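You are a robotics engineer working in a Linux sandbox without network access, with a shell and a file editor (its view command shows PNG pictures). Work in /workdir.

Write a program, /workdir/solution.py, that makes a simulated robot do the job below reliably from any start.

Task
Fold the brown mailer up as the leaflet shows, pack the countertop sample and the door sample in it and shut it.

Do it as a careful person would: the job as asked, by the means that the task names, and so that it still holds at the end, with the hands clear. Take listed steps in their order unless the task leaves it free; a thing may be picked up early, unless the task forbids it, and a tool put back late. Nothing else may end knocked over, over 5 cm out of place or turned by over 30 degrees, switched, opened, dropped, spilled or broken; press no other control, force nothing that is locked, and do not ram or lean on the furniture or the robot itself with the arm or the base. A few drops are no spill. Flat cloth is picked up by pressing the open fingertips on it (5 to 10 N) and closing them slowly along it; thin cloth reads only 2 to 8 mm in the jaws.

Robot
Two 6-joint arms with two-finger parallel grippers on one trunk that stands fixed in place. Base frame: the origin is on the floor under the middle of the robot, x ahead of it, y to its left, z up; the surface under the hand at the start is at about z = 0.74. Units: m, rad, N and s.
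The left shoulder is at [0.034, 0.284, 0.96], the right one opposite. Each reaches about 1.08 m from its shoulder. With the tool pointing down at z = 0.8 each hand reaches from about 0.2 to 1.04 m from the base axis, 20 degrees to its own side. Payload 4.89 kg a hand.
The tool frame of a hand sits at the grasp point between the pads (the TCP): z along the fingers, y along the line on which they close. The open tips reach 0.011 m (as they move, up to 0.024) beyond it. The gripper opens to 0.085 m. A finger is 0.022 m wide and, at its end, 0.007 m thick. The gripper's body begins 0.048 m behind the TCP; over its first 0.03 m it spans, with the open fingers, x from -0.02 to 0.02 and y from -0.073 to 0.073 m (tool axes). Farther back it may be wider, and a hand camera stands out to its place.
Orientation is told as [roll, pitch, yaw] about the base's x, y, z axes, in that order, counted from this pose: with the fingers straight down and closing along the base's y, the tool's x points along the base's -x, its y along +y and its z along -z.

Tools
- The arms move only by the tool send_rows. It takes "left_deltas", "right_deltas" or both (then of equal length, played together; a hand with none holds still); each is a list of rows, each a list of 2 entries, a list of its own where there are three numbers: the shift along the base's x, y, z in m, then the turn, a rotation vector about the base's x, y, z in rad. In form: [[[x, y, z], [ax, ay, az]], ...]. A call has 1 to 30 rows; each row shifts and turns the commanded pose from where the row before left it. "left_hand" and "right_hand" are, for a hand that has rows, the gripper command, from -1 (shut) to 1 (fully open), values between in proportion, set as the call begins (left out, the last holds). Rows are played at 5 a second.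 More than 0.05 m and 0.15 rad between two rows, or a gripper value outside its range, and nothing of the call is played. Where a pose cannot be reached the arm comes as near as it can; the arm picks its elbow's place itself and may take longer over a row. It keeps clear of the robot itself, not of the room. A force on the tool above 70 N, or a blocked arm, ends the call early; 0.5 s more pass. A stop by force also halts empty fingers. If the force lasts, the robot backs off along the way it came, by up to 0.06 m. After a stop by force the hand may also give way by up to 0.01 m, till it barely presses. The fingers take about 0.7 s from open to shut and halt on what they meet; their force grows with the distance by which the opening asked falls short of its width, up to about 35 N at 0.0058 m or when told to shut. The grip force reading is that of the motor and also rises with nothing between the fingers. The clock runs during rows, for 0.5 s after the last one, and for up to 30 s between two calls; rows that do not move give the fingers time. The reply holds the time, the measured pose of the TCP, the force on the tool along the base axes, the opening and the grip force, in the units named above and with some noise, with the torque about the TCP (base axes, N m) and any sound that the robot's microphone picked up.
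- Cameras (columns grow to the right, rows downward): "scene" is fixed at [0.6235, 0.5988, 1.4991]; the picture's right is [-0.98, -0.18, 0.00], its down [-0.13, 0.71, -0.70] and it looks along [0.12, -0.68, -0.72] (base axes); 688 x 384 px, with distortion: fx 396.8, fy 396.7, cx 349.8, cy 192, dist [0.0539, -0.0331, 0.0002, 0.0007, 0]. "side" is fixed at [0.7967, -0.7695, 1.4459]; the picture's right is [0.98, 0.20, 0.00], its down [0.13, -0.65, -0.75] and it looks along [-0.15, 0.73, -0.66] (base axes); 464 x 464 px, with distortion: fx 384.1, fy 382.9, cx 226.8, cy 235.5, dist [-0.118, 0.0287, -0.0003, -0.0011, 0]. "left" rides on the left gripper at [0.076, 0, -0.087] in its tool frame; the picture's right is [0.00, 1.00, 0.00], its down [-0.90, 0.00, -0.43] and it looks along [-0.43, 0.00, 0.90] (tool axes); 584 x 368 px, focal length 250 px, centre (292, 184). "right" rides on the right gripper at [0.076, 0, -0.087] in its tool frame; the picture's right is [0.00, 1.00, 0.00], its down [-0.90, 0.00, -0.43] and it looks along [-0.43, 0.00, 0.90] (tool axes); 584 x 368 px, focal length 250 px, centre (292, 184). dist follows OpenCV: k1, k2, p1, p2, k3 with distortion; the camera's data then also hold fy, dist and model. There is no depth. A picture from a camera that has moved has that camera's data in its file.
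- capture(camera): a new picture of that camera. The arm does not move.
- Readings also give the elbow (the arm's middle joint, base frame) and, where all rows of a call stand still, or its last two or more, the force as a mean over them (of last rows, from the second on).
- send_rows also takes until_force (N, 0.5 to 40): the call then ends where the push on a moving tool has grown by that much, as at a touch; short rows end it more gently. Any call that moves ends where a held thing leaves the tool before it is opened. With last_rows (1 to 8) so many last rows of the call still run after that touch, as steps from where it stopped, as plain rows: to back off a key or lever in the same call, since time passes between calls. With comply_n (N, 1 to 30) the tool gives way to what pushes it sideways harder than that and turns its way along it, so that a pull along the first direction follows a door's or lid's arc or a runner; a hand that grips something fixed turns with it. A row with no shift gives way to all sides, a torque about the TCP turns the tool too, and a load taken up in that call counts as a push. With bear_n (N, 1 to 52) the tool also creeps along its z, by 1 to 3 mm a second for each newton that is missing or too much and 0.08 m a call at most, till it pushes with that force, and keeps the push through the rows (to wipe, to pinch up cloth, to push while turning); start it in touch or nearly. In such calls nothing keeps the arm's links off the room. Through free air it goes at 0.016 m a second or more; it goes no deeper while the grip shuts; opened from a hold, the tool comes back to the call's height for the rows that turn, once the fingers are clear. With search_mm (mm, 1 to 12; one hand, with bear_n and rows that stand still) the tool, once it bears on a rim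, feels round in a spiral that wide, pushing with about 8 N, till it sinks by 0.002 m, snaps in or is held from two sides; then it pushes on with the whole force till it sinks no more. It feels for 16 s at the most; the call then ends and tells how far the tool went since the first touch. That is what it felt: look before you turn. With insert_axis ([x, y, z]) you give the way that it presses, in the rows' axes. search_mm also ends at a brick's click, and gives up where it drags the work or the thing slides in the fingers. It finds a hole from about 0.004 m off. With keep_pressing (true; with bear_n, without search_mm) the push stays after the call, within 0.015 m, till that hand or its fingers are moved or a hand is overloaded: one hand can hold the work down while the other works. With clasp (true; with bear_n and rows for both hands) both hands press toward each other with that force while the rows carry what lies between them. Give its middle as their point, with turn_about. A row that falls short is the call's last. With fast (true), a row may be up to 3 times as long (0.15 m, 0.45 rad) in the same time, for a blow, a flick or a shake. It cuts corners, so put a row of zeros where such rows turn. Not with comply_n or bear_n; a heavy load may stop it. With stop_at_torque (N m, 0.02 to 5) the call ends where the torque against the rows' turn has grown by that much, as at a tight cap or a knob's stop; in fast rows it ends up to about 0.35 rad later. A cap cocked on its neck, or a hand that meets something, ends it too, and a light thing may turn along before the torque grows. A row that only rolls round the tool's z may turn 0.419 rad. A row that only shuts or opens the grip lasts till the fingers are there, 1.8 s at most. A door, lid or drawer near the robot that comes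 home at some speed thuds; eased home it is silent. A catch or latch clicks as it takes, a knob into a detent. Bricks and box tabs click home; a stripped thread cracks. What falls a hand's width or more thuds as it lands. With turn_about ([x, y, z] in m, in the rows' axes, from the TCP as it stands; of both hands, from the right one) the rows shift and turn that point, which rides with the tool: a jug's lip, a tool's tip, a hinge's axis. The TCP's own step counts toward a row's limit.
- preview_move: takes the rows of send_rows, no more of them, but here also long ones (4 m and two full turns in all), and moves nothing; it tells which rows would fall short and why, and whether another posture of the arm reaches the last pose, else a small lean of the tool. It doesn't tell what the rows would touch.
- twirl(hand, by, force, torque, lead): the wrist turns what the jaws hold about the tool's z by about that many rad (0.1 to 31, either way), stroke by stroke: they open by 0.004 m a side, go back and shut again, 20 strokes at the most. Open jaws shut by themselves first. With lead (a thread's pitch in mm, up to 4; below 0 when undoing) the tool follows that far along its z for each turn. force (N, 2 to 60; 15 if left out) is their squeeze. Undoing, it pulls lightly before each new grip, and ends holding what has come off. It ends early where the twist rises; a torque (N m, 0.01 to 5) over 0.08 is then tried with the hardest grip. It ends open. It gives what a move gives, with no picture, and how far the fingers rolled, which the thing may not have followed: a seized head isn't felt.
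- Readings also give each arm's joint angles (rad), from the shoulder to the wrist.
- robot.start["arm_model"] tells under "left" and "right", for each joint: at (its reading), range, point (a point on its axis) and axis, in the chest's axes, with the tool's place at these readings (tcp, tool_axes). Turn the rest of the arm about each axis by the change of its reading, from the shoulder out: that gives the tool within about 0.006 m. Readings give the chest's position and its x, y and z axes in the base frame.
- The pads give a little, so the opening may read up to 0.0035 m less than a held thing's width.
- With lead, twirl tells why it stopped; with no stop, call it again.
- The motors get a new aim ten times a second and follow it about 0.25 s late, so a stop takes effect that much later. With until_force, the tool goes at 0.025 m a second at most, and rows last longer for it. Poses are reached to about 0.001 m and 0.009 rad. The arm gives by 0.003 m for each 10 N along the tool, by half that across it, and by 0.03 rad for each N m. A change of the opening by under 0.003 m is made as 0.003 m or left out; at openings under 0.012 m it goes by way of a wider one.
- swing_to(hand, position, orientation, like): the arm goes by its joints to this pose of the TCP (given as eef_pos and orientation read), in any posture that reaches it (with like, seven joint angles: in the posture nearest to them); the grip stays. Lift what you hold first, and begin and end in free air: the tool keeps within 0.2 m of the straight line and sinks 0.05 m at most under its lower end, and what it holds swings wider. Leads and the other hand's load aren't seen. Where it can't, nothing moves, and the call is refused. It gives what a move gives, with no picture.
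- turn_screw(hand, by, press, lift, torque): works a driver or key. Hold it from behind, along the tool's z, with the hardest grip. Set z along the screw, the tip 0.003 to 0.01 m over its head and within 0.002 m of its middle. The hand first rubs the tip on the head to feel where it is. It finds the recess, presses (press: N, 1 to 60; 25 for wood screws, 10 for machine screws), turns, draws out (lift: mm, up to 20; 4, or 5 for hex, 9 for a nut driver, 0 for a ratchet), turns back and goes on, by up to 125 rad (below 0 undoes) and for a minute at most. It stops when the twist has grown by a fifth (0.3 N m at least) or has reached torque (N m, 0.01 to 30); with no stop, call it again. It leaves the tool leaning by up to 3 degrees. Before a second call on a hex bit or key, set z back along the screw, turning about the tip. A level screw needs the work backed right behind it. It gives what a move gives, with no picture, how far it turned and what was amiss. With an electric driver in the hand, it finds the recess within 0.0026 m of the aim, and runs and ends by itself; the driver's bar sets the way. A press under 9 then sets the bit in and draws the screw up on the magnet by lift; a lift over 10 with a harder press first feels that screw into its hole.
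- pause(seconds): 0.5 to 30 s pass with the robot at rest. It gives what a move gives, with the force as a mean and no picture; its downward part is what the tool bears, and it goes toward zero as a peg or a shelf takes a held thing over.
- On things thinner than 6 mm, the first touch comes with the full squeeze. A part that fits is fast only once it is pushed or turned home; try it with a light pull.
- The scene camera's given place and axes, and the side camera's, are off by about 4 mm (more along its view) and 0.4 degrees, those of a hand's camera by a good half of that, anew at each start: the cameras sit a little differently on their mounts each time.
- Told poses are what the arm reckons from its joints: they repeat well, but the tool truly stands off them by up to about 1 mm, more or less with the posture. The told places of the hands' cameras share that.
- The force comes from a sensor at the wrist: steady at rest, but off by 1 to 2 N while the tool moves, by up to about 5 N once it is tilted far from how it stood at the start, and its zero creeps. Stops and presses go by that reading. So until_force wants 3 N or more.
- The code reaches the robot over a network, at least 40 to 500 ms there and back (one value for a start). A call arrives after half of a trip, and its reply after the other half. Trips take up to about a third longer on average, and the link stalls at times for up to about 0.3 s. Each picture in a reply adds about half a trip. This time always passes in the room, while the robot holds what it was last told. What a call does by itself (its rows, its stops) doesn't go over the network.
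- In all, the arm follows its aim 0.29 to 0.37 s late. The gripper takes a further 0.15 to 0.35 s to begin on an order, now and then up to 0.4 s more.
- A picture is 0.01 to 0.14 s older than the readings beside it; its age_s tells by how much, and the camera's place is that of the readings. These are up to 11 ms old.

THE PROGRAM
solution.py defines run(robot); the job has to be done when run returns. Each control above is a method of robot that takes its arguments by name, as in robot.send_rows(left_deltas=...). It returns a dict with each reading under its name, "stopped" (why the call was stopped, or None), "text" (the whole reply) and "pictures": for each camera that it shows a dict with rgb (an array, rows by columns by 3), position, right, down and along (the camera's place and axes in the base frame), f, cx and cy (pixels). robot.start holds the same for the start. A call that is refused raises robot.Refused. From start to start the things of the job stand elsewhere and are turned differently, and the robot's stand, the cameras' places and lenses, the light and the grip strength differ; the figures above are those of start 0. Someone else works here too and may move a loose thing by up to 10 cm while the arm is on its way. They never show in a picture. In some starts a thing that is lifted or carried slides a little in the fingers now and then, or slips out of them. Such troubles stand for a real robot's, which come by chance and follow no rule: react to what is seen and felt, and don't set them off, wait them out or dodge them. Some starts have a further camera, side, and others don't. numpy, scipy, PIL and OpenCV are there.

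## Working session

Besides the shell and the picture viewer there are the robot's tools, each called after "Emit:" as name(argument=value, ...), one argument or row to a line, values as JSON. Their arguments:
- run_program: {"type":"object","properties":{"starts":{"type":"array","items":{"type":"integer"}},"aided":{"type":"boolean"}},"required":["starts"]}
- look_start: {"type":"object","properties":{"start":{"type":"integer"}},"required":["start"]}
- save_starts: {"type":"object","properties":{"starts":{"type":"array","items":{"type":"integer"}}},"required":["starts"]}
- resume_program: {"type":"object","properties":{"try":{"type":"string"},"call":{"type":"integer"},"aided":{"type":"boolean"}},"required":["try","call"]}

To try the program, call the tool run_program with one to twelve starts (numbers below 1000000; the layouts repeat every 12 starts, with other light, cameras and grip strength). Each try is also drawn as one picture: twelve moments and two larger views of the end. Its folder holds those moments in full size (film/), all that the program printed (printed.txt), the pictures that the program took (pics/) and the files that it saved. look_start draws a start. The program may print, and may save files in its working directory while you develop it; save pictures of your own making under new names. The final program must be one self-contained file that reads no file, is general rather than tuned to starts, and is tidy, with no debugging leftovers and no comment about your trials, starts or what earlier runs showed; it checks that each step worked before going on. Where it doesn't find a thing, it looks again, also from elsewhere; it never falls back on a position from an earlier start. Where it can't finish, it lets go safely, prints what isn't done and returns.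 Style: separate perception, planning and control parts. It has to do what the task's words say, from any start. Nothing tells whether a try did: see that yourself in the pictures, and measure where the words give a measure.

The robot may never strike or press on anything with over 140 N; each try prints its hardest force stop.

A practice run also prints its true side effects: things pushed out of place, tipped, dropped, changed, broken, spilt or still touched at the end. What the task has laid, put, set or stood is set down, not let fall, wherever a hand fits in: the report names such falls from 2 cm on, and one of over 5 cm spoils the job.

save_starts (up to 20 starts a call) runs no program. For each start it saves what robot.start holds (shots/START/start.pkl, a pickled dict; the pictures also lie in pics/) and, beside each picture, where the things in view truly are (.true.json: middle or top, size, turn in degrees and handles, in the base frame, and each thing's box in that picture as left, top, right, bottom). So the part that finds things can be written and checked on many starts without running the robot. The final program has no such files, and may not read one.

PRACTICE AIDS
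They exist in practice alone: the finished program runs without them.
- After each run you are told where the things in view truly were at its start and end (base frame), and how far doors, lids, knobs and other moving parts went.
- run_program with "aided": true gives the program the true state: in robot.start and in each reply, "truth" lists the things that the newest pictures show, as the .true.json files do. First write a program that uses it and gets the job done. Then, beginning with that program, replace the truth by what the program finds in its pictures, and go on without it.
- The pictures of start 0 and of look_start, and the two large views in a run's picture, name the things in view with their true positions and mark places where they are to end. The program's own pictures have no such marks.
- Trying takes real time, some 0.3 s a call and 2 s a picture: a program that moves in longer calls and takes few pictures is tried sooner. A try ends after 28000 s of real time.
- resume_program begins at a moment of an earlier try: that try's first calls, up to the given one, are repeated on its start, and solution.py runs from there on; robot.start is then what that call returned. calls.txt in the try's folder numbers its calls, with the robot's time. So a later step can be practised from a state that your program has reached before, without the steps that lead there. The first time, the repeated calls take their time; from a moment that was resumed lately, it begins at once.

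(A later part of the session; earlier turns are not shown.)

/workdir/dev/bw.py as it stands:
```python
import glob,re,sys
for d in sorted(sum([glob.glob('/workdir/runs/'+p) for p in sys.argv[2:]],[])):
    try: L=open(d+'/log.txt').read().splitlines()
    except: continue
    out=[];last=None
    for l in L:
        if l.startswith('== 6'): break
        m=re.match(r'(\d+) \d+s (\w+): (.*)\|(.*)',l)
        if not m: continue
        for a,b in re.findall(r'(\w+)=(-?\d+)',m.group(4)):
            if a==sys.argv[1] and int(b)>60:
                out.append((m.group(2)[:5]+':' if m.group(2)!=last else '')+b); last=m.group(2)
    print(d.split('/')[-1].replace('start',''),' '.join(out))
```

Emit:
run_program(
  starts=[69,71,62,63,68,66,61,60],
  aided=true,
)

```text
start 69: the program ran to its end; ended at 296 s after 163 calls; force stops 3, the hardest at 77 N; side effects: none; picture: runs/048_start69/film.png
truly, at the start (base frame, m): brown mailer middle [0.673, 0.078, 0.741], turned -111.0 degrees; countertop sample middle [0.686, -0.335, 0.749], turned -99.0 degrees; brown mailer inside top [0.677, 0.077, 0.743], turned -111.0 degrees; door sample middle [0.839, -0.309, 0.749], turned 146.0 degrees; brown mailer left front ear middle [0.63, 0.225, 0.741], turned to -0.0 degrees (shut 90.0, open 0.0); brown mailer left outer wall middle [0.72, 0.201, 0.741], turned to 0.0 degrees (shut 90.0, open 0.0); brown mailer front wall middle [0.586, 0.111, 0.741], turned to 0.0 degrees (shut 90.0, open 0.0); brown mailer left wall top middle [0.732, 0.234, 0.741], turned to 0.0 degrees (shut 90.0, open 0.0); brown mailer left inner wall middle [0.745, 0.267, 0.741], turned to 0.0 degrees (shut 90.0, open 0.0); brown mailer left back ear middle [0.803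, 0.16, 0.741], turned to 0.0 degrees (shut 90.0, open 0.0); brown mailer back wall middle [0.761, 0.045, 0.741], turned to -0.0 degrees (shut 90.0, open 0.0); teal insert cup middle [0.682, 0.41, 0.773], turned -84.0 degrees; white insert cup middle [0.595, 0.41, 0.773], turned -92.0 degrees; brown mailer right front ear middle [0.543, -0.004, 0.741], turned to -0.0 degrees (shut 90.0, open 0.0); brown mailer right outer wall middle [0.627, -0.044, 0.741], turned to 0.0 degrees (shut 90.0, open 0.0); teal insert cup middle [0.769, 0.41, 0.773], turned -96.0 degrees
truly, at the end (base frame, m): brown mailer middle [0.553, -0.01, 0.741], turned -93.0 degrees; countertop sample middle [0.686, -0.335, 0.749], turned -99.0 degrees; brown mailer inside top [0.557, -0.011, 0.743], turned -93.0 degrees; door sample middle [0.839, -0.309, 0.749], turned 146.0 degrees; brown mailer right lid wing middle [0.626, -0.125, 0.866], turned to -1.3 degrees (shut 90.0, open 0.0); brown mailer left lid wing middle [0.635, 0.097, 0.866], turned to 1.1 degrees (shut 90.0, open 0.0); brown mailer tuck flap middle [0.641, -0.014, 0.954], turned to 1.0 degrees (shut 90.0, open 0.0); brown mailer left front ear middle [0.472, 0.109, 0.767], turned to -41.1 degrees (shut 90.0, open 0.0); brown mailer right front ear middle [0.461, -0.122, 0.767], turned to -41.6 degrees (shut 90.0, open 0.0); brown mailer lid middle [0.63, -0.014, 0.866], turned to -0.8 degrees (shut 90.0, open 0.0); brown mailer right back ear middle [0.587, -0.107, 0.776], turned to 89.2 degrees (shut 90.0, open 0.0); brown mailer front wall middle [0.484, -0.007, 0.773], turned to 75.7 degrees (shut 90.0, open 0.0); brown mailer right outer wall middle [0.547, -0.141, 0.742], turned to 0.3 degrees (shut 90.0, open 0.0);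 brown mailer left outer wall middle [0.559, 0.12, 0.742], turned to 0.3 degrees (shut 90.0, open 0.0); brown mailer right wall top middle [0.546, -0.177, 0.742], turned to -0.6 degrees (shut 90.0, open 0.0); brown mailer left wall top middle [0.561, 0.156, 0.742], turned to -0.5 degrees (shut 90.0, open 0.0)
truly, parts that move: brown mailer left front ear turns from 90 (shut) to 0 (open) degrees: -0 at the start, -78.8 to -0 on the way, -41.1 at the end; brown mailer left outer wall turns from 90 (shut) to 0 (open) degrees: 0 at the start, -0.1 to 0.3 on the way, 0.3 at the end; brown mailer front wall turns from 90 (shut) to 0 (open) degrees: 0 at the start, -1.4 to 163.5 on the way, 75.7 at the end; brown mailer left wall top turns from 90 (shut) to 0 (open) degrees: 0 at the start, -1 to 0 on the way, -0.5 at the end; brown mailer left inner wall turns from 90 (shut) to 0 (open) degrees: 0 at the start, 0 to 1 on the way, 0.5 at the end; brown mailer left back ear turns from 90 (shut) to 0 (open) degrees: 0 at the start, -78.8 to 0 on the way, -42 at the end; brown mailer back wall turns from 90 (shut) to 0 (open) degrees: -0 at the start, -0.9 to 164 on the way, 83.3 at the end; brown mailer right front ear turns from 90 (shut) to 0 (open) degrees: -0 at the start, -78.8 to -0 on the way, -41.6 at the end
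fold the right ears: stopped in row 6 (right hand): the force on the tool passed its limit at 77 N (the readings are from after the stop); the commanded pose is now the measured one
fold the right ears: stopped in row 5 (right hand): the force on the tool passed its limit at 72 N (the readings are from after the stop); the commanded pose is now the measured one
fold the right ears: stopped in row 5 (right hand): the force on the tool passed its limit at 73 N (the readings are from after the stop); the commanded pose is now the measured one
Stopped: could not fold the right ears.
Not done: fold the right ears; fold the left ears; roll the left side; roll the right side; slide the box onto the table; pack the samples; shut the lid.

start 71: the program ran to its end; ended at 345 s after 180 calls; force stops 3, the hardest at 78 N; side effects: none; picture: runs/048_start71/film.png
truly, at the start (base frame, m): brown mailer middle [0.634, 0.04, 0.741], turned -104.0 degrees; countertop sample middle [0.724, -0.299, 0.749], turned -53.0 degrees; brown mailer inside top [0.637, 0.04, 0.743], turned -104.0 degrees; door sample middle [0.805, -0.187, 0.749], turned 177.0 degrees; filter bowl middle [0.69, -0.6, 0.846], turned -90.0 degrees; brown mailer right lid wing middle [0.788, -0.113, 0.741], turned to 0.0 degrees (shut 90.0, open 0.0); brown mailer right inner wall middle [0.584, -0.156, 0.741], turned to 0.0 degrees (shut 90.0, open 0.0); brown mailer right back ear middle [0.693, -0.101, 0.741], turned to 0.0 degrees (shut 90.0, open 0.0); brown mailer front wall middle [0.543, 0.063, 0.741], turned to 0.0 degrees (shut 90.0, open 0.0); brown mailer left front ear middle [0.574, 0.182, 0.741], turned to -0.0 degrees (shut 90.0, open 0.0); brown mailer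 right wall top middle [0.593, -0.121, 0.741], turned to 0.0 degrees (shut 90.0, open 0.0); brown mailer left outer wall middle [0.666, 0.168, 0.741], turned to 0.0 degrees (shut 90.0, open 0.0); brown mailer right outer wall middle [0.601, -0.087, 0.741], turned to 0.0 degrees (shut 90.0, open 0.0); brown mailer left wall top middle [0.674, 0.202, 0.741], turned to 0.0 degrees (shut 90.0, open 0.0); brown mailer right front ear middle [0.514, -0.056, 0.741], turned to -0.0 degrees (shut 90.0, open 0.0); brown mailer left inner wall middle [0.683, 0.237, 0.741], turned to 0.0 degrees (shut 90.0, open 0.0)
truly, at the end (base frame, m): brown mailer middle [0.548, -0.012, 0.742], turned -87.0 degrees; countertop sample middle [0.724, -0.299, 0.749], turned -53.0 degrees; brown mailer inside top [0.552, -0.012, 0.743], turned -87.0 degrees; door sample middle [0.841, -0.258, 0.749], turned 180.0 degrees; brown mailer left lid wing middle [0.623, 0.103, 0.867], turned to 1.1 degrees (shut 90.0, open 0.0); brown mailer right lid wing middle [0.634, -0.119, 0.867], turned to 0.0 degrees (shut 90.0, open 0.0); brown mailer tuck flap middle [0.641, -0.007, 0.954], turned to 1.1 degrees (shut 90.0, open 0.0); brown mailer right front ear middle [0.477, -0.131, 0.774], turned to -41.1 degrees (shut 90.0, open 0.0); brown mailer left front ear middle [0.465, 0.1, 0.774], turned to -41.1 degrees (shut 90.0, open 0.0); brown mailer lid middle [0.628, -0.008, 0.866], turned to 0.1 degrees (shut 90.0, open 0.0); brown mailer front wall middle [0.489, -0.015, 0.773], turned to 95.0 degrees (shut 90.0, open 0.0); brown mailer left outer wall middle [0.541, 0.119, 0.742], turned to 0.3 degrees (shut 90.0, open 0.0); brown mailer left wall top middle [0.54, 0.155, 0.742], turned to -0.7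 degrees (shut 90.0, open 0.0); brown mailer right outer wall middle [0.554, -0.143, 0.742], turned to 0.3 degrees (shut 90.0, open 0.0); brown mailer right wall top middle [0.556, -0.179, 0.742], turned to -0.3 degrees (shut 90.0, open 0.0); brown mailer left back ear middle [0.627, 0.107, 0.77], turned to -42.4 degrees (shut 90.0, open 0.0)
truly, parts that move: brown mailer right lid wing turns from 90 (shut) to 0 (open) degrees: 0 at the start, 0 to 0 on the way, 0 at the end; brown mailer right inner wall turns from 90 (shut) to 0 (open) degrees: 0 at the start, 0 to 0.8 on the way, 0.2 at the end; brown mailer right back ear turns from 90 (shut) to 0 (open) degrees: 0 at the start, -78.8 to 0.1 on the way, -42.8 at the end; brown mailer front wall turns from 90 (shut) to 0 (open) degrees: 0 at the start, -1.3 to 163.3 on the way, 95 at the end; brown mailer left front ear turns from 90 (shut) to 0 (open) degrees: -0 at the start, -78.8 to -0 on the way, -41.1 at the end; brown mailer right wall top turns from 90 (shut) to 0 (open) degrees: 0 at the start, -0.8 to 0 on the way, -0.3 at the end; brown mailer left outer wall turns from 90 (shut) to 0 (open) degrees: 0 at the start, -0.1 to 0.4 on the way, 0.3 at the end; brown mailer right outer wall turns from 90 (shut) to 0 (open) degrees: 0 at the start, 0 to 0.4 on the way, 0.3 at the end
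fold the right ears: stopped in row 5 (left hand): the force on the tool passed its limit at 70 N (the readings are from after the stop); the commanded pose is now the measured one
fold the right ears: stopped in row 5 (right hand): the force on the tool passed its limit at 78 N (the readings are from after the stop); the commanded pose is now the measured one
fold the right ears: stopped in row 5 (right hand): the force on the tool passed its limit at 78 N (the readings are from after the stop); the commanded pose is now the measured one
Stopped: could not fold the right ears.
Not done: fold the right ears; fold the left ears; roll the left side; roll the right side; slide the box onto the table; pack the samples; shut the lid.

start 62: the program ran to its end; ended at 420 s after 222 calls; force stops 3, the hardest at 73 N; side effects: none; picture: runs/048_start62/film.png
truly, at the start (base frame, m): brown mailer middle [0.663, 0.123, 0.741], turned -80.0 degrees; countertop sample middle [0.578, -0.113, 0.749], turned -73.0 degrees; brown mailer inside top [0.667, 0.124, 0.743], turned -80.0 degrees; door sample middle [0.655, -0.234, 0.749], turned -27.0 degrees; filter bowl middle [0.69, -0.5, 0.846], turned -90.0 degrees; brown mailer left inner wall middle [0.629, 0.323, 0.741], turned to 0.0 degrees (shut 90.0, open 0.0); brown mailer left wall top middle [0.635, 0.288, 0.741], turned to 0.0 degrees (shut 90.0, open 0.0); brown mailer left outer wall middle [0.641, 0.253, 0.741], turned to 0.0 degrees (shut 90.0, open 0.0); brown mailer left front ear middle [0.551, 0.228, 0.741], turned to -0.0 degrees (shut 90.0, open 0.0); brown mailer left back ear middle [0.734, 0.26, 0.741], turned to 0.0 degrees (shut 90.0, open 0.0); white insert cup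 middle [0.595, 0.51, 0.773], turned -92.0 degrees; teal insert cup middle [0.682, 0.51, 0.773], turned -84.0 degrees; teal insert cup middle [0.769, 0.51, 0.773], turned -96.0 degrees; brown mailer left lid wing middle [0.829, 0.265, 0.741], turned to 0.0 degrees (shut 90.0, open 0.0); brown mailer front wall middle [0.571, 0.107, 0.741], turned to 0.0 degrees (shut 90.0, open 0.0); brown mailer back wall middle [0.756, 0.14, 0.741], turned to -0.0 degrees (shut 90.0, open 0.0)
truly, at the end (base frame, m): brown mailer middle [0.53, 0.055, 0.741], turned -103.0 degrees; countertop sample middle [0.823, -0.197, 0.749], turned 0.0 degrees; brown mailer inside top [0.534, 0.054, 0.743], turned -103.0 degrees; door sample middle [0.682, -0.217, 0.749], turned 0.0 degrees; brown mailer right lid wing middle [0.561, -0.054, 0.869], turned to 61.2 degrees (shut 90.0, open 0.0); brown mailer tuck flap middle [0.615, 0.035, 0.954], turned to 0.8 degrees (shut 90.0, open 0.0); brown mailer left lid wing middle [0.63, 0.145, 0.866], turned to 1.0 degrees (shut 90.0, open 0.0); brown mailer left front ear middle [0.483, 0.185, 0.774], turned to -40.6 degrees (shut 90.0, open 0.0); brown mailer lid middle [0.604, 0.037, 0.866], turned to -0.8 degrees (shut 90.0, open 0.0); brown mailer right front ear middle [0.438, -0.048, 0.773], turned to -15.2 degrees (shut 90.0, open 0.0); brown mailer right back ear middle [0.544, -0.048, 0.776], turned to 86.5 degrees (shut 90.0, open 0.0); brown mailer front wall middle [0.473, 0.068, 0.774], turned to 95.1 degrees (shut 90.0, open 0.0); brown mailer right wall top middle [0.491, -0.107, 0.742], turned to 0.8 degrees (shut 90.0, open 0.0); brown mailer right outer wall middle [0.5, -0.073, 0.742], turned to 0.2 degrees (shut 90.0, open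 0.0); brown mailer right inner wall middle [0.483, -0.142, 0.743], turned to 0.2 degrees (shut 90.0, open 0.0); brown mailer left outer wall middle [0.561, 0.182, 0.742], turned to 0.1 degrees (shut 90.0, open 0.0)
truly, parts that move: brown mailer left inner wall turns from 90 (shut) to 0 (open) degrees: 0 at the start, -0.1 to 0.9 on the way, 0.4 at the end; brown mailer left wall top turns from 90 (shut) to 0 (open) degrees: 0 at the start, -0.9 to 0 on the way, -0.5 at the end; brown mailer left outer wall turns from 90 (shut) to 0 (open) degrees: 0 at the start, -0.1 to 0.8 on the way, 0.1 at the end; brown mailer left front ear turns from 90 (shut) to 0 (open) degrees: -0 at the start, -78.8 to -0 on the way, -40.6 at the end; brown mailer left back ear turns from 90 (shut) to 0 (open) degrees: 0 at the start, -78.8 to 0 on the way, -40.3 at the end; brown mailer left lid wing turns from 90 (shut) to 0 (open) degrees: 0 at the start, 0 to 1.4 on the way, 1 at the end; brown mailer front wall turns from 90 (shut) to 0 (open) degrees: 0 at the start, -1.5 to 163.1 on the way, 95.1 at the end; brown mailer back wall turns from 90 (shut) to 0 (open) degrees: -0 at the start, -1.1 to 163.9 on the way, 83.6 at the end
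raise the front wall: stopped in row 3 (left hand): the force on the tool passed its limit at 70 N (the readings are from after the stop); the commanded pose is now the measured one
fold the right ears: stopped in row 8 (right hand): the force on the tool passed its limit at 73 N (the readings are from after the stop); the commanded pose is now the measured one
fold the right ears: stopped in row 12 (right hand): the force on the tool passed its limit at 70 N (the readings are from after the stop); the commanded pose is now the measured one
Stopped: could not fold the right ears.
Not done: fold the right ears; fold the left ears; roll the left side; roll the right side; slide the box onto the table; pack the samples; shut the lid.

start 63: the program ran to its end; ended at 307 s after 185 calls; force stops 3, the hardest at 82 N; side effects: none; picture: runs/048_start63/film.png
truly, at the start (base frame, m): brown mailer middle [0.728, 0.086, 0.741], turned -40.0 degrees; countertop sample middle [0.751, -0.197, 0.749], turned -36.0 degrees; brown mailer inside top [0.731, 0.089, 0.743], turned -40.0 degrees; door sample middle [0.71, -0.304, 0.749], turned 4.0 degrees; brown mailer left inner wall middle [0.574, 0.216, 0.741], turned to 0.0 degrees (shut 90.0, open 0.0); brown mailer left wall top middle [0.601, 0.194, 0.741], turned to 0.0 degrees (shut 90.0, open 0.0); brown mailer left outer wall middle [0.628, 0.171, 0.741], turned to 0.0 degrees (shut 90.0, open 0.0); brown mailer left back ear middle [0.694, 0.236, 0.741], turned to 0.0 degrees (shut 90.0, open 0.0); white insert cup middle [0.595, 0.41, 0.773], turned -92.0 degrees; teal insert cup middle [0.682, 0.41, 0.773], turned -84.0 degrees; brown mailer left front ear middle [0.575, 0.094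, 0.741], turned to -0.0 degrees (shut 90.0, open 0.0); brown mailer left lid wing middle [0.764, 0.301, 0.741], turned to 0.0 degrees (shut 90.0, open 0.0); filter bowl middle [0.69, -0.6, 0.846], turned -90.0 degrees; teal insert cup middle [0.769, 0.41, 0.773], turned -96.0 degrees; brown mailer back wall middle [0.789, 0.158, 0.741], turned to -0.0 degrees (shut 90.0, open 0.0); brown mailer right front ear middle [0.762, -0.064, 0.741], turned to -0.0 degrees (shut 90.0, open 0.0)
truly, at the end (base frame, m): brown mailer middle [0.549, -0.004, 0.741], turned -85.0 degrees; countertop sample middle [0.839, -0.253, 0.749], turned 0.0 degrees; brown mailer inside top [0.553, -0.003, 0.743], turned -85.0 degrees; door sample middle [0.71, -0.304, 0.749], turned 4.0 degrees; brown mailer left lid wing middle [0.618, 0.113, 0.866], turned to 1.1 degrees (shut 90.0, open 0.0); brown mailer right lid wing middle [0.635, -0.108, 0.866], turned to 1.1 degrees (shut 90.0, open 0.0); brown mailer tuck flap middle [0.639, 0.004, 0.953], turned to 1.0 degrees (shut 90.0, open 0.0); brown mailer right front ear middle [0.474, -0.126, 0.77], turned to -40.4 degrees (shut 90.0, open 0.0); brown mailer left front ear middle [0.456, 0.106, 0.77], turned to -39.9 degrees (shut 90.0, open 0.0); brown mailer lid middle [0.627, 0.003, 0.865], turned to -0.5 degrees (shut 90.0, open 0.0); brown mailer right back ear middle [0.595, -0.098, 0.776], turned to 85.0 degrees (shut 90.0, open 0.0); brown mailer front wall middle [0.483, -0.009, 0.773], turned to 82.0 degrees (shut 90.0, open 0.0); brown mailer left outer wall middle [0.538, 0.127, 0.742], turned to 0.1 degrees (shut 90.0, open 0.0); brown mailer left wall top middle [0.535, 0.163, 0.742], turned to -0.7 degrees (shut 90.0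, open 0.0); brown mailer right outer wall middle [0.559, -0.134, 0.742], turned to 0.5 degrees (shut 90.0, open 0.0); brown mailer left back ear middle [0.623, 0.118, 0.77], turned to -40.8 degrees (shut 90.0, open 0.0)
truly, parts that move: brown mailer left inner wall turns from 90 (shut) to 0 (open) degrees: 0 at the start, 0 to 0.9 on the way, 0.7 at the end; brown mailer left wall top turns from 90 (shut) to 0 (open) degrees: 0 at the start, -0.9 to 0 on the way, -0.7 at the end; brown mailer left outer wall turns from 90 (shut) to 0 (open) degrees: 0 at the start, -0.1 to 0.2 on the way, 0.1 at the end; brown mailer left back ear turns from 90 (shut) to 0 (open) degrees: 0 at the start, -78.8 to 0 on the way, -40.8 at the end; brown mailer left front ear turns from 90 (shut) to 0 (open) degrees: -0 at the start, -78.8 to -0 on the way, -39.9 at the end; brown mailer left lid wing turns from 90 (shut) to 0 (open) degrees: 0 at the start, 0 to 1.4 on the way, 1.1 at the end; brown mailer back wall turns from 90 (shut) to 0 (open) degrees: -0 at the start, -0.7 to 164.1 on the way, 82.4 at the end; brown mailer right front ear turns from 90 (shut) to 0 (open) degrees: -0 at the start, -78.8 to -0 on the way, -40.4 at the end
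fold the right ears: stopped in row 7 (right hand): the force on the tool passed its limit at 77 N (the readings are from after the stop); the commanded pose is now the measured one
fold the right ears: stopped in row 5 (right hand): the force on the tool passed its limit at 71 N (the readings are from after the stop); the commanded pose is now the measured one
fold the right ears: stopped in row 5 (right hand): the force on the tool passed its limit at 82 N (the readings are from after the stop); the commanded pose is now the measured one
Stopped: could not fold the right ears.
Not done: fold the right ears; fold the left ears; roll the left side; roll the right side; slide the box onto the table; pack the samples; shut the lid.

start 68: the program ran to its end; ended at 325 s after 188 calls; force stops 2, the hardest at 72 N; side effects: none; picture: runs/048_start68/film.png
truly, at the start (base frame, m): brown mailer middle [0.672, 0.061, 0.741], turned -96.0 degrees; countertop sample middle [0.816, -0.162, 0.749], turned 26.0 degrees; brown mailer inside top [0.676, 0.06, 0.743], turned -96.0 degrees; door sample middle [0.698, -0.276, 0.749], turned -50.0 degrees; brown mailer front wall middle [0.579, 0.071, 0.741], turned to 0.0 degrees (shut 90.0, open 0.0); brown mailer left front ear middle [0.593, 0.192, 0.741], turned to -0.0 degrees (shut 90.0, open 0.0); filter bowl middle [0.69, -0.6, 0.846], turned -90.0 degrees; brown mailer left outer wall middle [0.686, 0.191, 0.741], turned to 0.0 degrees (shut 90.0, open 0.0); brown mailer left wall top middle [0.689, 0.227, 0.741], turned to 0.0 degrees (shut 90.0, open 0.0); brown mailer right inner wall middle [0.651, -0.14, 0.741], turned to 0.0 degrees (shut 90.0, open 0.0); brown mailer right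 front ear middle [0.567, -0.051, 0.741], turned to -0.0 degrees (shut 90.0, open 0.0); brown mailer left inner wall middle [0.693, 0.262, 0.741], turned to 0.0 degrees (shut 90.0, open 0.0); brown mailer right wall top middle [0.655, -0.105, 0.741], turned to 0.0 degrees (shut 90.0, open 0.0); brown mailer right outer wall middle [0.658, -0.07, 0.741], turned to 0.0 degrees (shut 90.0, open 0.0); brown mailer left back ear middle [0.777, 0.173, 0.741], turned to 0.0 degrees (shut 90.0, open 0.0); brown mailer back wall middle [0.766, 0.051, 0.741], turned to -0.0 degrees (shut 90.0, open 0.0)
truly, at the end (base frame, m): brown mailer middle [0.516, -0.009, 0.741], turned -107.0 degrees; countertop sample middle [0.842, -0.259, 0.749], turned 0.0 degrees; brown mailer inside top [0.52, -0.01, 0.743], turned -107.0 degrees; door sample middle [0.698, -0.276, 0.749], turned -50.0 degrees; brown mailer right lid wing middle [0.554, -0.136, 0.867], turned to 0.8 degrees (shut 90.0, open 0.0); brown mailer tuck flap middle [0.594, -0.032, 0.954], turned to 0.9 degrees (shut 90.0, open 0.0); brown mailer left lid wing middle [0.618, 0.077, 0.867], turned to 1.1 degrees (shut 90.0, open 0.0); brown mailer left front ear middle [0.475, 0.124, 0.774], turned to -40.1 degrees (shut 90.0, open 0.0); brown mailer lid middle [0.586, -0.03, 0.866], turned to -0.6 degrees (shut 90.0, open 0.0); brown mailer right front ear middle [0.409, -0.098, 0.774], turned to -40.0 degrees (shut 90.0, open 0.0); brown mailer right back ear middle [0.524, -0.113, 0.775], turned to 83.3 degrees (shut 90.0, open 0.0); brown mailer front wall middle [0.459, 0.008, 0.774], turned to 93.8 degrees (shut 90.0, open 0.0); brown mailer right wall top middle [0.469, -0.169, 0.742], turned to 0.9 degrees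 (shut 90.0, open 0.0); brown mailer right outer wall middle [0.479, -0.134, 0.742], turned to 0.0 degrees (shut 90.0, open 0.0); brown mailer right inner wall middle [0.459, -0.203, 0.742], turned to 0.3 degrees (shut 90.0, open 0.0); brown mailer left outer wall middle [0.554, 0.117, 0.742], turned to 0.1 degrees (shut 90.0, open 0.0)
truly, parts that move: brown mailer front wall turns from 90 (shut) to 0 (open) degrees: 0 at the start, -1.4 to 163.3 on the way, 93.8 at the end; brown mailer left front ear turns from 90 (shut) to 0 (open) degrees: -0 at the start, -78.8 to 0.5 on the way, -40.1 at the end; brown mailer left outer wall turns from 90 (shut) to 0 (open) degrees: 0 at the start, -0.1 to 0.4 on the way, 0.1 at the end; brown mailer left wall top turns from 90 (shut) to 0 (open) degrees: 0 at the start, -1 to 0.1 on the way, -0.5 at the end; brown mailer right inner wall turns from 90 (shut) to 0 (open) degrees: 0 at the start, 0 to 0.8 on the way, 0.3 at the end; brown mailer right front ear turns from 90 (shut) to 0 (open) degrees: -0 at the start, -78.8 to -0 on the way, -40 at the end; brown mailer left inner wall turns from 90 (shut) to 0 (open) degrees: 0 at the start, 0 to 1 on the way, 0.5 at the end; brown mailer right wall top turns from 90 (shut) to 0 (open) degrees: 0 at the start, -0.8 to 1.2 on the way, 0.9 at the end
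fold the right ears: stopped in row 7 (right hand): the force on the tool passed its limit at 72 N (the readings are from after the stop); the commanded pose is now the measured one
fold the right ears: stopped in row 13 (left hand): the force on the tool passed its limit at 70 N (the readings are from after the stop); the commanded pose is now the measured one
fold the right ears: right hand out of reach, approached as far as the arm can: row 3 (row 3: the arm would meet the robot's body; short by 0.019 m and 0.035 rad)
Stopped: could not fold the right ears.
Not done: fold the right ears; fold the left ears; roll the left side; roll the right side; slide the box onto the table; pack the samples; shut the lid.

start 66: the program ran to its end; ended at 414 s after 233 calls; force stops 4, the hardest at 75 N; side effects: none; picture: runs/048_start66/film.png
truly, at the start (base frame, m): brown mailer middle [0.716, 0.046, 0.741], turned -104.0 degrees; countertop sample middle [0.689, -0.273, 0.749], turned -70.0 degrees; brown mailer inside top [0.72, 0.045, 0.743], turned -104.0 degrees; door sample middle [0.923, -0.247, 0.749], turned 137.0 degrees; brown mailer left front ear middle [0.656, 0.187, 0.741], turned to -0.0 degrees (shut 90.0, open 0.0); brown mailer left outer wall middle [0.748, 0.173, 0.741], turned to 0.0 degrees (shut 90.0, open 0.0); brown mailer left wall top middle [0.756, 0.208, 0.741], turned to 0.0 degrees (shut 90.0, open 0.0); brown mailer left inner wall middle [0.765, 0.242, 0.741], turned to 0.0 degrees (shut 90.0, open 0.0); brown mailer front wall middle [0.625, 0.069, 0.741], turned to 0.0 degrees (shut 90.0, open 0.0); brown mailer left back ear middle [0.836, 0.143, 0.741], turned to 0.0 degrees (shut 90.0, open 0.0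); teal insert cup middle [0.732, 0.41, 0.773], turned -84.0 degrees; white insert cup middle [0.645, 0.41, 0.773], turned -92.0 degrees; brown mailer back wall middle [0.808, 0.024, 0.741], turned to -0.0 degrees (shut 90.0, open 0.0); teal insert cup middle [0.819, 0.41, 0.773], turned -96.0 degrees; brown mailer left lid wing middle [0.925, 0.11, 0.741], turned to 0.0 degrees (shut 90.0, open 0.0); brown mailer right front ear middle [0.597, -0.051, 0.741], turned to -0.0 degrees (shut 90.0, open 0.0)
truly, at the end (base frame, m): brown mailer middle [0.601, -0.009, 0.741], turned -88.0 degrees; countertop sample middle [0.693, -0.293, 0.749], turned 46.0 degrees; brown mailer inside top [0.605, -0.009, 0.743], turned -88.0 degrees; door sample middle [0.973, -0.26, 0.749], turned 138.0 degrees; brown mailer left lid wing middle [0.676, 0.105, 0.866], turned to 1.1 degrees (shut 90.0, open 0.0); brown mailer right lid wing middle [0.685, -0.117, 0.866], turned to 0.4 degrees (shut 90.0, open 0.0); brown mailer tuck flap middle [0.693, -0.005, 0.953], turned to 1.0 degrees (shut 90.0, open 0.0); brown mailer right front ear middle [0.566, -0.106, 0.776], turned to 88.1 degrees (shut 90.0, open 0.0); brown mailer left front ear middle [0.512, 0.103, 0.77], turned to -40.9 degrees (shut 90.0, open 0.0); brown mailer lid middle [0.681, -0.006, 0.865], turned to 0.2 degrees (shut 90.0, open 0.0); brown mailer right back ear middle [0.644, -0.104, 0.776], turned to 85.7 degrees (shut 90.0, open 0.0); brown mailer front wall middle [0.535, -0.012, 0.773], turned to 81.5 degrees (shut 90.0, open 0.0); brown mailer left outer wall middle [0.596, 0.122, 0.742], turned to 0.1 degrees (shut 90.0, open 0.0); brown mailer left wall top middle [0.594, 0.158, 0.742], turned to -0.3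 degrees (shut 90.0, open 0.0); brown mailer right outer wall middle [0.607, -0.14, 0.742], turned to 0.7 degrees (shut 90.0, open 0.0); brown mailer left back ear middle [0.677, 0.112, 0.77], turned to -32.9 degrees (shut 90.0, open 0.0)
truly, parts that move: brown mailer left front ear turns from 90 (shut) to 0 (open) degrees: -0 at the start, -78.8 to -0 on the way, -40.9 at the end; brown mailer left outer wall turns from 90 (shut) to 0 (open) degrees: 0 at the start, -0.1 to 0.4 on the way, 0.1 at the end; brown mailer left wall top turns from 90 (shut) to 0 (open) degrees: 0 at the start, -0.9 to 0 on the way, -0.3 at the end; brown mailer left inner wall turns from 90 (shut) to 0 (open) degrees: 0 at the start, 0 to 0.9 on the way, 0.2 at the end; brown mailer front wall turns from 90 (shut) to 0 (open) degrees: 0 at the start, -1.5 to 163.5 on the way, 81.5 at the end; brown mailer left back ear turns from 90 (shut) to 0 (open) degrees: 0 at the start, -78.8 to 0 on the way, -32.9 at the end; brown mailer back wall turns from 90 (shut) to 0 (open) degrees: -0 at the start, -1 to 163.9 on the way, 81.5 at the end; brown mailer left lid wing turns from 90 (shut) to 0 (open) degrees: 0 at the start, 0 to 1.4 on the way, 1.1 at the end
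lay the blank out: a finger came down on something
fold the right ears: stopped in row 13 (right hand): the force on the tool passed its limit at 74 N (the readings are from after the stop); the commanded pose is now the measured one
fold the left ears: stopped in row 5 (left hand): the force on the tool passed its limit at 71 N (the readings are from after the stop); the commanded pose is now the measured one
fold the left ears: stopped in row 6 (left hand): the force on the tool passed its limit at 75 N (the readings are from after the stop); the commanded pose is now the measured one
fold the left ears: stopped in row 6 (left hand): the force on the tool passed its limit at 72 N (the readings are from after the stop); the commanded pose is now the measured one
Stopped: could not fold the left ears.
Not done: fold the left ears; roll the left side; roll the right side; slide the box onto the table; pack the samples; shut the lid.

start 61: the program ran to its end; ended at 384 s after 209 calls; force stops 2, the hardest at 72 N; side effects: none; picture: runs/048_start61/film.png
truly, at the start (base frame, m): brown mailer middle [0.735, 0.235, 0.741], turned 47.0 degrees; countertop sample middle [0.719, -0.032, 0.749], turned 104.0 degrees; brown mailer inside top [0.732, 0.238, 0.743], turned 47.0 degrees; door sample middle [0.925, -0.031, 0.749], turned 76.0 degrees; brown mailer lid middle [0.599, 0.362, 0.741], turned to -0.0 degrees (shut 90.0, open 0.0); brown mailer back wall middle [0.666, 0.299, 0.741], turned to -0.0 degrees (shut 90.0, open 0.0); brown mailer right lid wing middle [0.674, 0.444, 0.741], turned to 0.0 degrees (shut 90.0, open 0.0); brown mailer tuck flap middle [0.534, 0.423, 0.741], turned to -0.0 degrees (shut 90.0, open 0.0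); brown mailer left lid wing middle [0.522, 0.281, 0.741], turned to 0.0 degrees (shut 90.0, open 0.0); brown mailer right back ear middle [0.751, 0.388, 0.741], turned to 0.0 degrees (shut 90.0, open 0.0); brown mailer left back ear middle [0.584, 0.209, 0.741], turned to 0.0 degrees (shut 90.0, open 0.0); brown mailer right outer wall middle [0.824, 0.331, 0.741], turned to 0.0 degrees (shut 90.0, open 0.0); white insert cup middle [0.645, 0.61, 0.773], turned -92.0 degrees; brown mailer left outer wall middle [0.646, 0.139, 0.741], turned to 0.0 degrees (shut 90.0, open 0.0); brown mailer right wall top middle [0.849, 0.357, 0.741], turned to 0.0 degrees (shut 90.0, open 0.0); brown mailer left inner wall middle [0.597, 0.087, 0.741], turned to 0.0 degrees (shut 90.0, open 0.0)
truly, at the end (base frame, m): brown mailer middle [0.604, 0.166, 0.741], turned -84.0 degrees; countertop sample middle [0.631, -0.186, 0.749], turned -90.0 degrees; brown mailer inside top [0.608, 0.166, 0.743], turned -84.0 degrees; door sample middle [0.89, -0.085, 0.749], turned 0.0 degrees; brown mailer left lid wing middle [0.695, 0.287, 0.857], turned to 1.1 degrees (shut 90.0, open 0.0); brown mailer right front ear middle [0.53, 0.041, 0.767], turned to -41.2 degrees (shut 90.0, open 0.0); brown mailer right lid wing middle [0.718, 0.066, 0.857], turned to 0.1 degrees (shut 90.0, open 0.0); brown mailer left front ear middle [0.505, 0.272, 0.767], turned to -40.5 degrees (shut 90.0, open 0.0); brown mailer lid middle [0.706, 0.176, 0.856], turned to -25.2 degrees (shut 90.0, open 0.0); brown mailer right back ear middle [0.652, 0.075, 0.776], turned to 90.4 degrees (shut 90.0, open 0.0); brown mailer front wall middle [0.534, 0.158, 0.773], turned to 75.5 degrees (shut 90.0, open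 0.0); brown mailer tuck flap middle [0.754, 0.182, 0.931], turned to 0.9 degrees (shut 90.0, open 0.0); brown mailer left outer wall middle [0.59, 0.296, 0.742], turned to 0.1 degrees (shut 90.0, open 0.0); brown mailer left wall top middle [0.586, 0.331, 0.742], turned to -0.8 degrees (shut 90.0, open 0.0); brown mailer left back ear middle [0.675, 0.289, 0.77], turned to -41.1 degrees (shut 90.0, open 0.0); brown mailer right outer wall middle [0.618, 0.035, 0.742], turned to 0.2 degrees (shut 90.0, open 0.0)
truly, parts that move: brown mailer lid turns from 90 (shut) to 0 (open) degrees: -0 at the start, -35.2 to 9.3 on the way, -25.2 at the end; brown mailer back wall turns from 90 (shut) to 0 (open) degrees: -0 at the start, -1.1 to 163.8 on the way, 82.1 at the end; brown mailer right lid wing turns from 90 (shut) to 0 (open) degrees: 0 at the start, 0 to 0.1 on the way, 0.1 at the end; brown mailer tuck flap turns from 90 (shut) to 0 (open) degrees: -0 at the start, -0 to 2.5 on the way, 0.9 at the end; brown mailer left lid wing turns from 90 (shut) to 0 (open) degrees: 0 at the start, 0 to 1.4 on the way, 1.1 at the end; brown mailer right back ear turns from 90 (shut) to 0 (open) degrees: 0 at the start, -78.8 to 172 on the way, 90.4 at the end; brown mailer left back ear turns from 90 (shut) to 0 (open) degrees: 0 at the start, -78.8 to 0 on the way, -41.1 at the end; brown mailer right outer wall turns from 90 (shut) to 0 (open) degrees: 0 at the start, -2.3 to 0.5 on the way, 0.2 at the end
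fold the right ears: stopped in row 10 (right hand): the force on the tool passed its limit at 71 N (the readings are from after the stop); the commanded pose is now the measured one
fold the right ears: stopped in row 6 (right hand): the force on the tool passed its limit at 72 N (the readings are from after the stop); the commanded pose is now the measured one
Stopped: could not fold the right ears.
Not done: fold the right ears; fold the left ears; roll the left side; roll the right side; slide the box onto the table; pack the samples; shut the lid.

start 60: the program ran to its end; ended at 305 s after 178 calls; force stops 1, the hardest at 77 N; side effects: none; picture: runs/048_start60/film.png
truly, at the start (base frame, m): brown mailer middle [0.664, 0.028, 0.741], turned -64.0 degrees; countertop sample middle [0.655, -0.338, 0.749], turned -58.0 degrees; brown mailer inside top [0.668, 0.03, 0.743], turned -64.0 degrees; door sample middle [0.865, -0.178, 0.749], turned -117.0 degrees; filter bowl middle [0.69, -0.6, 0.846], turned -90.0 degrees; brown mailer left inner wall middle [0.575, 0.21, 0.741], turned to 0.0 degrees (shut 90.0, open 0.0); brown mailer left wall top middle [0.591, 0.178, 0.741], turned to 0.0 degrees (shut 90.0, open 0.0); brown mailer left outer wall middle [0.607, 0.146, 0.741], turned to 0.0 degrees (shut 90.0, open 0.0); brown mailer left front ear middle [0.527, 0.097, 0.741], turned to -0.0 degrees (shut 90.0, open 0.0); brown mailer left back ear middle [0.694, 0.179, 0.741], turned to 0.0 degrees (shut 90.0, open 0.0); white insert cup middle [0.595, 0.41, 0.773], turned -92.0 degrees; brown mailer front wall middle [0.58, -0.013, 0.741], turned to 0.0 degrees (shut 90.0, open 0.0); teal insert cup middle [0.682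, 0.41, 0.773], turned -84.0 degrees; brown mailer back wall middle [0.749, 0.07, 0.741], turned to -0.0 degrees (shut 90.0, open 0.0); brown mailer left lid wing middle [0.784, 0.21, 0.741], turned to 0.0 degrees (shut 90.0, open 0.0); brown mailer right front ear middle [0.635, -0.123, 0.741], turned to -0.0 degrees (shut 90.0, open 0.0)
truly, at the end (base frame, m): brown mailer middle [0.554, -0.012, 0.741], turned -85.0 degrees; countertop sample middle [0.655, -0.338, 0.749], turned -58.0 degrees; brown mailer inside top [0.558, -0.011, 0.743], turned -85.0 degrees; door sample middle [0.781, -0.272, 0.749], turned 180.0 degrees; brown mailer left lid wing middle [0.619, 0.106, 0.866], turned to 1.2 degrees (shut 90.0, open 0.0); brown mailer tuck flap middle [0.638, -0.004, 0.954], turned to 1.1 degrees (shut 90.0, open 0.0); brown mailer right lid wing middle [0.639, -0.116, 0.867], turned to 1.1 degrees (shut 90.0, open 0.0); brown mailer lid middle [0.629, -0.005, 0.866], turned to 0.1 degrees (shut 90.0, open 0.0); brown mailer right front ear middle [0.478, -0.134, 0.767], turned to -41.1 degrees (shut 90.0, open 0.0); brown mailer left front ear middle [0.458, 0.096, 0.767], turned to -40.2 degrees (shut 90.0, open 0.0); brown mailer right back ear middle [0.6, -0.105, 0.776], turned to 85.2 degrees (shut 90.0, open 0.0); brown mailer front wall middle [0.485, -0.018, 0.773], turned to 75.3 degrees (shut 90.0, open 0.0); brown mailer left outer wall middle [0.543, 0.119, 0.742], turned to 0.3 degrees (shut 90.0, open 0.0); brown mailer left wall top middle [0.54, 0.155, 0.742], turned to -0.7 degrees (shut 90.0, open 0.0); brown mailer left back ear middle [0.627, 0.111, 0.77], turned to -41.7 degrees (shut 90.0, open 0.0); brown mailer right outer wall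 middle [0.566, -0.142, 0.742], turned to 0.0 degrees (shut 90.0, open 0.0)
truly, parts that move: brown mailer left inner wall turns from 90 (shut) to 0 (open) degrees: 0 at the start, 0 to 0.9 on the way, 0.7 at the end; brown mailer left wall top turns from 90 (shut) to 0 (open) degrees: 0 at the start, -0.9 to 0.1 on the way, -0.7 at the end; brown mailer left outer wall turns from 90 (shut) to 0 (open) degrees: 0 at the start, -0.1 to 0.4 on the way, 0.3 at the end; brown mailer left front ear turns from 90 (shut) to 0 (open) degrees: -0 at the start, -78.8 to -0 on the way, -40.2 at the end; brown mailer left back ear turns from 90 (shut) to 0 (open) degrees: 0 at the start, -78.8 to 0 on the way, -41.7 at the end; brown mailer front wall turns from 90 (shut) to 0 (open) degrees: 0 at the start, -1.4 to 163.4 on the way, 75.3 at the end; brown mailer back wall turns from 90 (shut) to 0 (open) degrees: -0 at the start, -1 to 163.7 on the way, 83.6 at the end; brown mailer left lid wing turns from 90 (shut) to 0 (open) degrees: 0 at the start, 0 to 1.4 on the way, 1.2 at the end
fold the right ears: stopped in row 5 (right hand): the force on the tool passed its limit at 77 N (the readings are from after the stop); the commanded pose is now the measured one
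Stopped: could not fold the right ears.
Not done: fold the right ears; fold the left ears; roll the left side; roll the right side; slide the box onto the table; pack the samples; shut the lid.
```

```bash
cd /workdir; python3 dev/bw.py Bw '048*'; python3 dev/bw.py Fw '048*'; grep -E "crease_wall|fold_ear|LOOK|err" runs/048_start69/log.txt | cut -c1-170 | sed -n 8,62p; echo; grep -E "crease_wall" runs/041_start57/log.txt | cut -c1-170 | head -34; diff <(sed -n '/def crease_wall/,/def straighten/p' /tmp/src_041/4_control.py) <(sed -n '/def crease_wall/,/def straighten/p' src/4_control.py)
```

```text
048_60 raise:118 creas:134 146 152 163 142 98 fold_:82
048_61 raise:118 creas:135 146 152 163 141 98 fold_:82 119 attem:114 91 fold_:82
048_62 raise:118 creas:136 146 153 163 141 99 fold_:82 100 95 84 76 82
048_63 raise:118 creas:135 146 153 163 143 98 fold_:82 93 82 84
048_66 raise:117 creas:135 146 153 163 142 98 fold_:82 74 attem:79 pin_b:84 fold_:76 attem:78 pin_b:82
048_68 raise:118 creas:135 146 153 163 141 98 fold_:82 98 95 82 85
048_69 raise:117 creas:135 146 153 163 142 98 fold_:82
048_71 raise:118 creas:135 146 153 163 142 99 fold_:82 74 attem:81 pin_b:83 fold_:72 attem:81
048_60 raise:96 creas:134 146 152 162 134 94 fold_:90 attem:86 82 fold_:67 75 67 75
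048_61 raise:95 creas:132 146 152 162 132 95 fold_:93 attem:82 79 fold_:68 75
048_62 raise:100 creas:133 145 152 162 133 95 fold_:113 138 attem:95
048_63 raise:96 creas:134 145 151 162 133 94 fold_:97 attem:94 88 85 82
048_66 raise:96 creas:135 146 152 163 133 95 fold_:101 136 attem:95 fold_:82
048_68 raise:96 creas:134 145 151 162 132 94
048_69 raise:96 creas:134 146 152 163 134 95 fold_:98 attem:86 fold_:75
048_71 raise:96 creas:134 145 152 162 132 95
   err [-0.4  0.5] -0.5 
66 119s crease_wall: l [20 234 175] F[-1 0 0] o0 r [12 -195 107] F[0 -1 -1] o76 |
67 121s crease_wall: r [12 -195 21] F[0 0 -1] o76 |
68 124s crease_wall: r [14 -194 17] F[-4 3 34] o80 |
69 125s crease_wall: r [12 -195 17] F[-3 1 36] o80 |
70 126s crease_wall: r [12 -195 17] F[-2 -1 35] o81 |
71 128s crease_wall: r [11 -195 17] F[-1 -1 34] o80 |
72 132s crease_wall: l [122 50 36] F[-4 1 -2] o0 | Bw=58
73 134s crease_wall: l [34 42 66] F[4 -1 1] o0 | Bw=135
74 137s crease_wall: l [26 42 57] F[5 -1 24] o0 | Bw=146 LBe=-18 RBe=-18
75 139s crease_wall: l [23 42 51] F[6 0 31] o0 | Bw=153 LBe=-42 RBe=-42
76 142s crease_wall: l [18 42 41] F[13 -2 31] o0 | Fw=44 Bw=163 LBe=-79 RBe=-79
77 144s crease_wall: l [18 42 41] F[12 1 42] o0 | brown@[543 -19 741 -88 0]
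78 145s crease_wall: l [39 44 53] F[0 1 1] o0 | Bw=142 LBe=-42 RBe=-42
79 148s crease_wall: l [106 50 54] F[-4 1 -1] o0 | Bw=98
80 152s crease_wall: l [19 234 174] F[-1 0 0] o0 |
81 153s crease_wall: r [9 -194 27] F[0 0 -1] o77 | STOP stopped in row 4 (right hand): the held thing left the tool;
82 154s crease_wall: r [11 -195 42] F[0 0 -1] o77 |
83 156s crease_wall: r [-9 -194 152] F[0 -1 -1] o77 |
   LOOK 0.9s [543.3 -18.4] 1.9 Fw=44 Bw=99 LBe=-34 RBe=-42
   err [0.3 0.6] -0.1 LBe=-34(-42)
87 164s crease_wall: l [12 195 106] F[-1 0 -1] o77 r [-134 -88 157] F[0 0 -2] o0 |
88 166s crease_wall: l [12 195 20] F[0 1 -1] o77 |
89 168s crease_wall: l [13 195 17] F[-4 -1 35] o80 |
90 170s crease_wall: l [13 195 17] F[-3 0 34] o80 |
91 171s crease_wall: l [12 195 17] F[-3 2 34] o80 |
92 173s crease_wall: l [12 195 17] F[-3 0 36] o80 |
93 175s crease_wall: r [-124 21 39] F[0 0 -2] o0 |
94 177s crease_wall: r [-37 20 63] F[-3 0 -1] o0 | Fw=134 brown@[547 -19 742 -87 0]
95 179s crease_wall: r [-28 20 53] F[-11 -5 18] o0 | Fw=146 LFe=-18 RFe=-18
96 182s crease_wall: r [-24 20 48] F[-16 -6 27] o0 | Fw=152 LFe=-39 RFe=-39
97 184s crease_wall: r [-21 20 41] F[-16 -6 28] o0 | Fw=163 LFe=-76 RFe=-76
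98 187s crease_wall: r [-20 20 40] F[-21 -8 37] o0 | LFe=-79 RFe=-79
99 188s crease_wall: r [-44 20 54] F[0 0 0] o0 | Fw=134 LFe=-41 RFe=-41
100 190s crease_wall: r [-104 21 63] F[2 0 -2] o0 | Fw=95
101 192s crease_wall: r [-134 -88 156] F[0 0 -2] o0 |
102 193s crease_wall: l [9 195 27] F[1 0 -1] o75 | STOP stopped in row 4 (left hand): the held thing left the tool;
103 195s crease_wall: l [12 195 41] F[0 0 0] o75 |
104 196s crease_wall: l [-8 195 151] F[0 0 -1] o75 |
   LOOK 1.1s [546.3 -18.5] 2.7 Fw=94 Bw=98 LBe=-35 LFe=-40 RBe=-43 RFe=-40
   err [0.3 0.5] -0.3 LBe=-35(-42)
115 216s fold_ear: r [112 -140 68] F[21 -26 43] o0 | Bw=82 RBe=-45 brown@[545 -18 741 -88 0]
116 218s fold_ear: r [85 -156 71] F[1 -3 2] o0 | RBe=-9 STOP stopped in row 6 (right hand): the force on the tool passed
   LOOK 1.8s [545.8 -14.6] 1.3 Fw=94 Bw=84 LBe=-36 LFe=-40 RBe=-12 RFe=-41
   err [0.8 0.4] 0.3 LBe=-36(-42)
132 243s fold_ear: r [105 -130 39] F[1 -1 -1] o0 |
133 249s fold_ear: r [43 -72 45] F[-1 -1 -1] o0 | lid=-2 RBe=171 Rwg=-5
134 252s fold_ear: r [27 -176 71] F[0 -1 -1] o0 | RBe=89 Rwg=-1
135 254s fold_ear: r [-110 -141 64] F[-6 -6 7] o0 | Fw=98 RFe=-43 brown@[546 -15 747 -89 11] STOP stopped in row 5 (right hand): the force on the tool passed
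   LOOK 1.2s [549.2 -12.1] 0.7 Fw=85 Bw=83 LBe=-37 LFe=-40 RBe=88 RFe=-39
   err [0.2 0.9] -0.3 LBe=-37(-42)
151 280s fold_ear: r [-116 -139 55] F[0 -1 0] o0 | Fw=75 RFe=-56 brown@[550 -11 742 -91 0] STOP stopped in row 5 (right hand): the force on the tool passed
   LOOK 0.9s [553.5  -9.5] -2.7 Fw=75 Bw=83 LBe=-37 LFe=-40 RBe=88 RFe=-40
   err [0.5 0.5] 0.3 LBe=-37(-42)

69 118s crease_wall: l [20 233 174] F[-1 1 2] o0 r [13 -195 106] F[0 0 0] o76 |
70 120s crease_wall: r [13 -196 20] F[0 0 0] o76 |
71 122s crease_wall: r [14 -195 15] F[-3 1 36] o84 |
72 124s crease_wall: r [14 -195 15] F[-3 0 35] o84 |
73 125s crease_wall: r [13 -195 15] F[-2 0 34] o84 |
74 129s crease_wall: l [123 51 38] F[-1 3 4] o0 | Bw=57
75 131s crease_wall: l [35 42 67] F[3 1 3] o0 | Bw=134
76 134s crease_wall: l [27 43 58] F[6 2 25] o0 | Bw=145 LBe=-17 RBe=-17
77 136s crease_wall: l [23 43 52] F[7 1 30] o0 | Bw=152 LBe=-37 RBe=-37
78 137s crease_wall: l [42 44 57] F[0 2 3] o0 | Bw=137 LBe=-17 RBe=-17
79 139s crease_wall: l [107 50 53] F[-1 3 4] o0 | Bw=83
80 142s crease_wall: l [21 234 173] F[0 1 2] o0 |
81 144s crease_wall: r [11 -195 26] F[0 0 0] o72 | STOP stopped in row 4 (right hand): the held thing left the tool;
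82 145s crease_wall: r [13 -195 40] F[0 0 -1] o76 |
83 146s crease_wall: r [-7 -195 151] F[0 0 -2] o76 |
87 155s crease_wall: l [11 194 107] F[0 0 1] o76 r [-134 -89 157] F[0 -1 -1] o0 |
88 156s crease_wall: l [11 194 20] F[0 0 1] o76 |
89 159s crease_wall: l [12 194 16] F[-4 -1 38] o81 |
90 161s crease_wall: l [11 194 16] F[-3 -1 34] o83 |
91 162s crease_wall: l [11 194 16] F[-2 1 35] o81 |
92 164s crease_wall: l [10 194 16] F[-2 0 35] o81 |
93 166s crease_wall: r [-123 20 39] F[0 0 0] o0 |
94 168s crease_wall: r [-36 19 63] F[-3 -1 2] o0 | Fw=134 brown@[549 -15 742 -87 0]
95 170s crease_wall: r [-27 20 53] F[-10 -4 20] o0 | Fw=146 LFe=-17 RFe=-17
96 173s crease_wall: r [-24 19 48] F[-12 -8 28] o0 | Fw=152 LFe=-36 RFe=-36
97 174s crease_wall: r [-46 20 58] F[-1 1 0] o0 | Fw=130 LFe=-15 RFe=-15
98 176s crease_wall: r [-104 21 62] F[0 0 0] o0 | Fw=85
99 178s crease_wall: r [-134 -88 155] F[0 0 -1] o0 |
100 180s crease_wall: l [8 194 26] F[1 1 2] o76 | STOP stopped in row 4 (left hand): the held thing left the tool;
101 181s crease_wall: l [11 193 41] F[0 1 1] o76 |
102 182s crease_wall: l [-10 194 152] F[1 0 1] o76 |
27c27
<         for newtons in (30, 34):
---
>         for newtons in (30, 34, 37, 40):
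```

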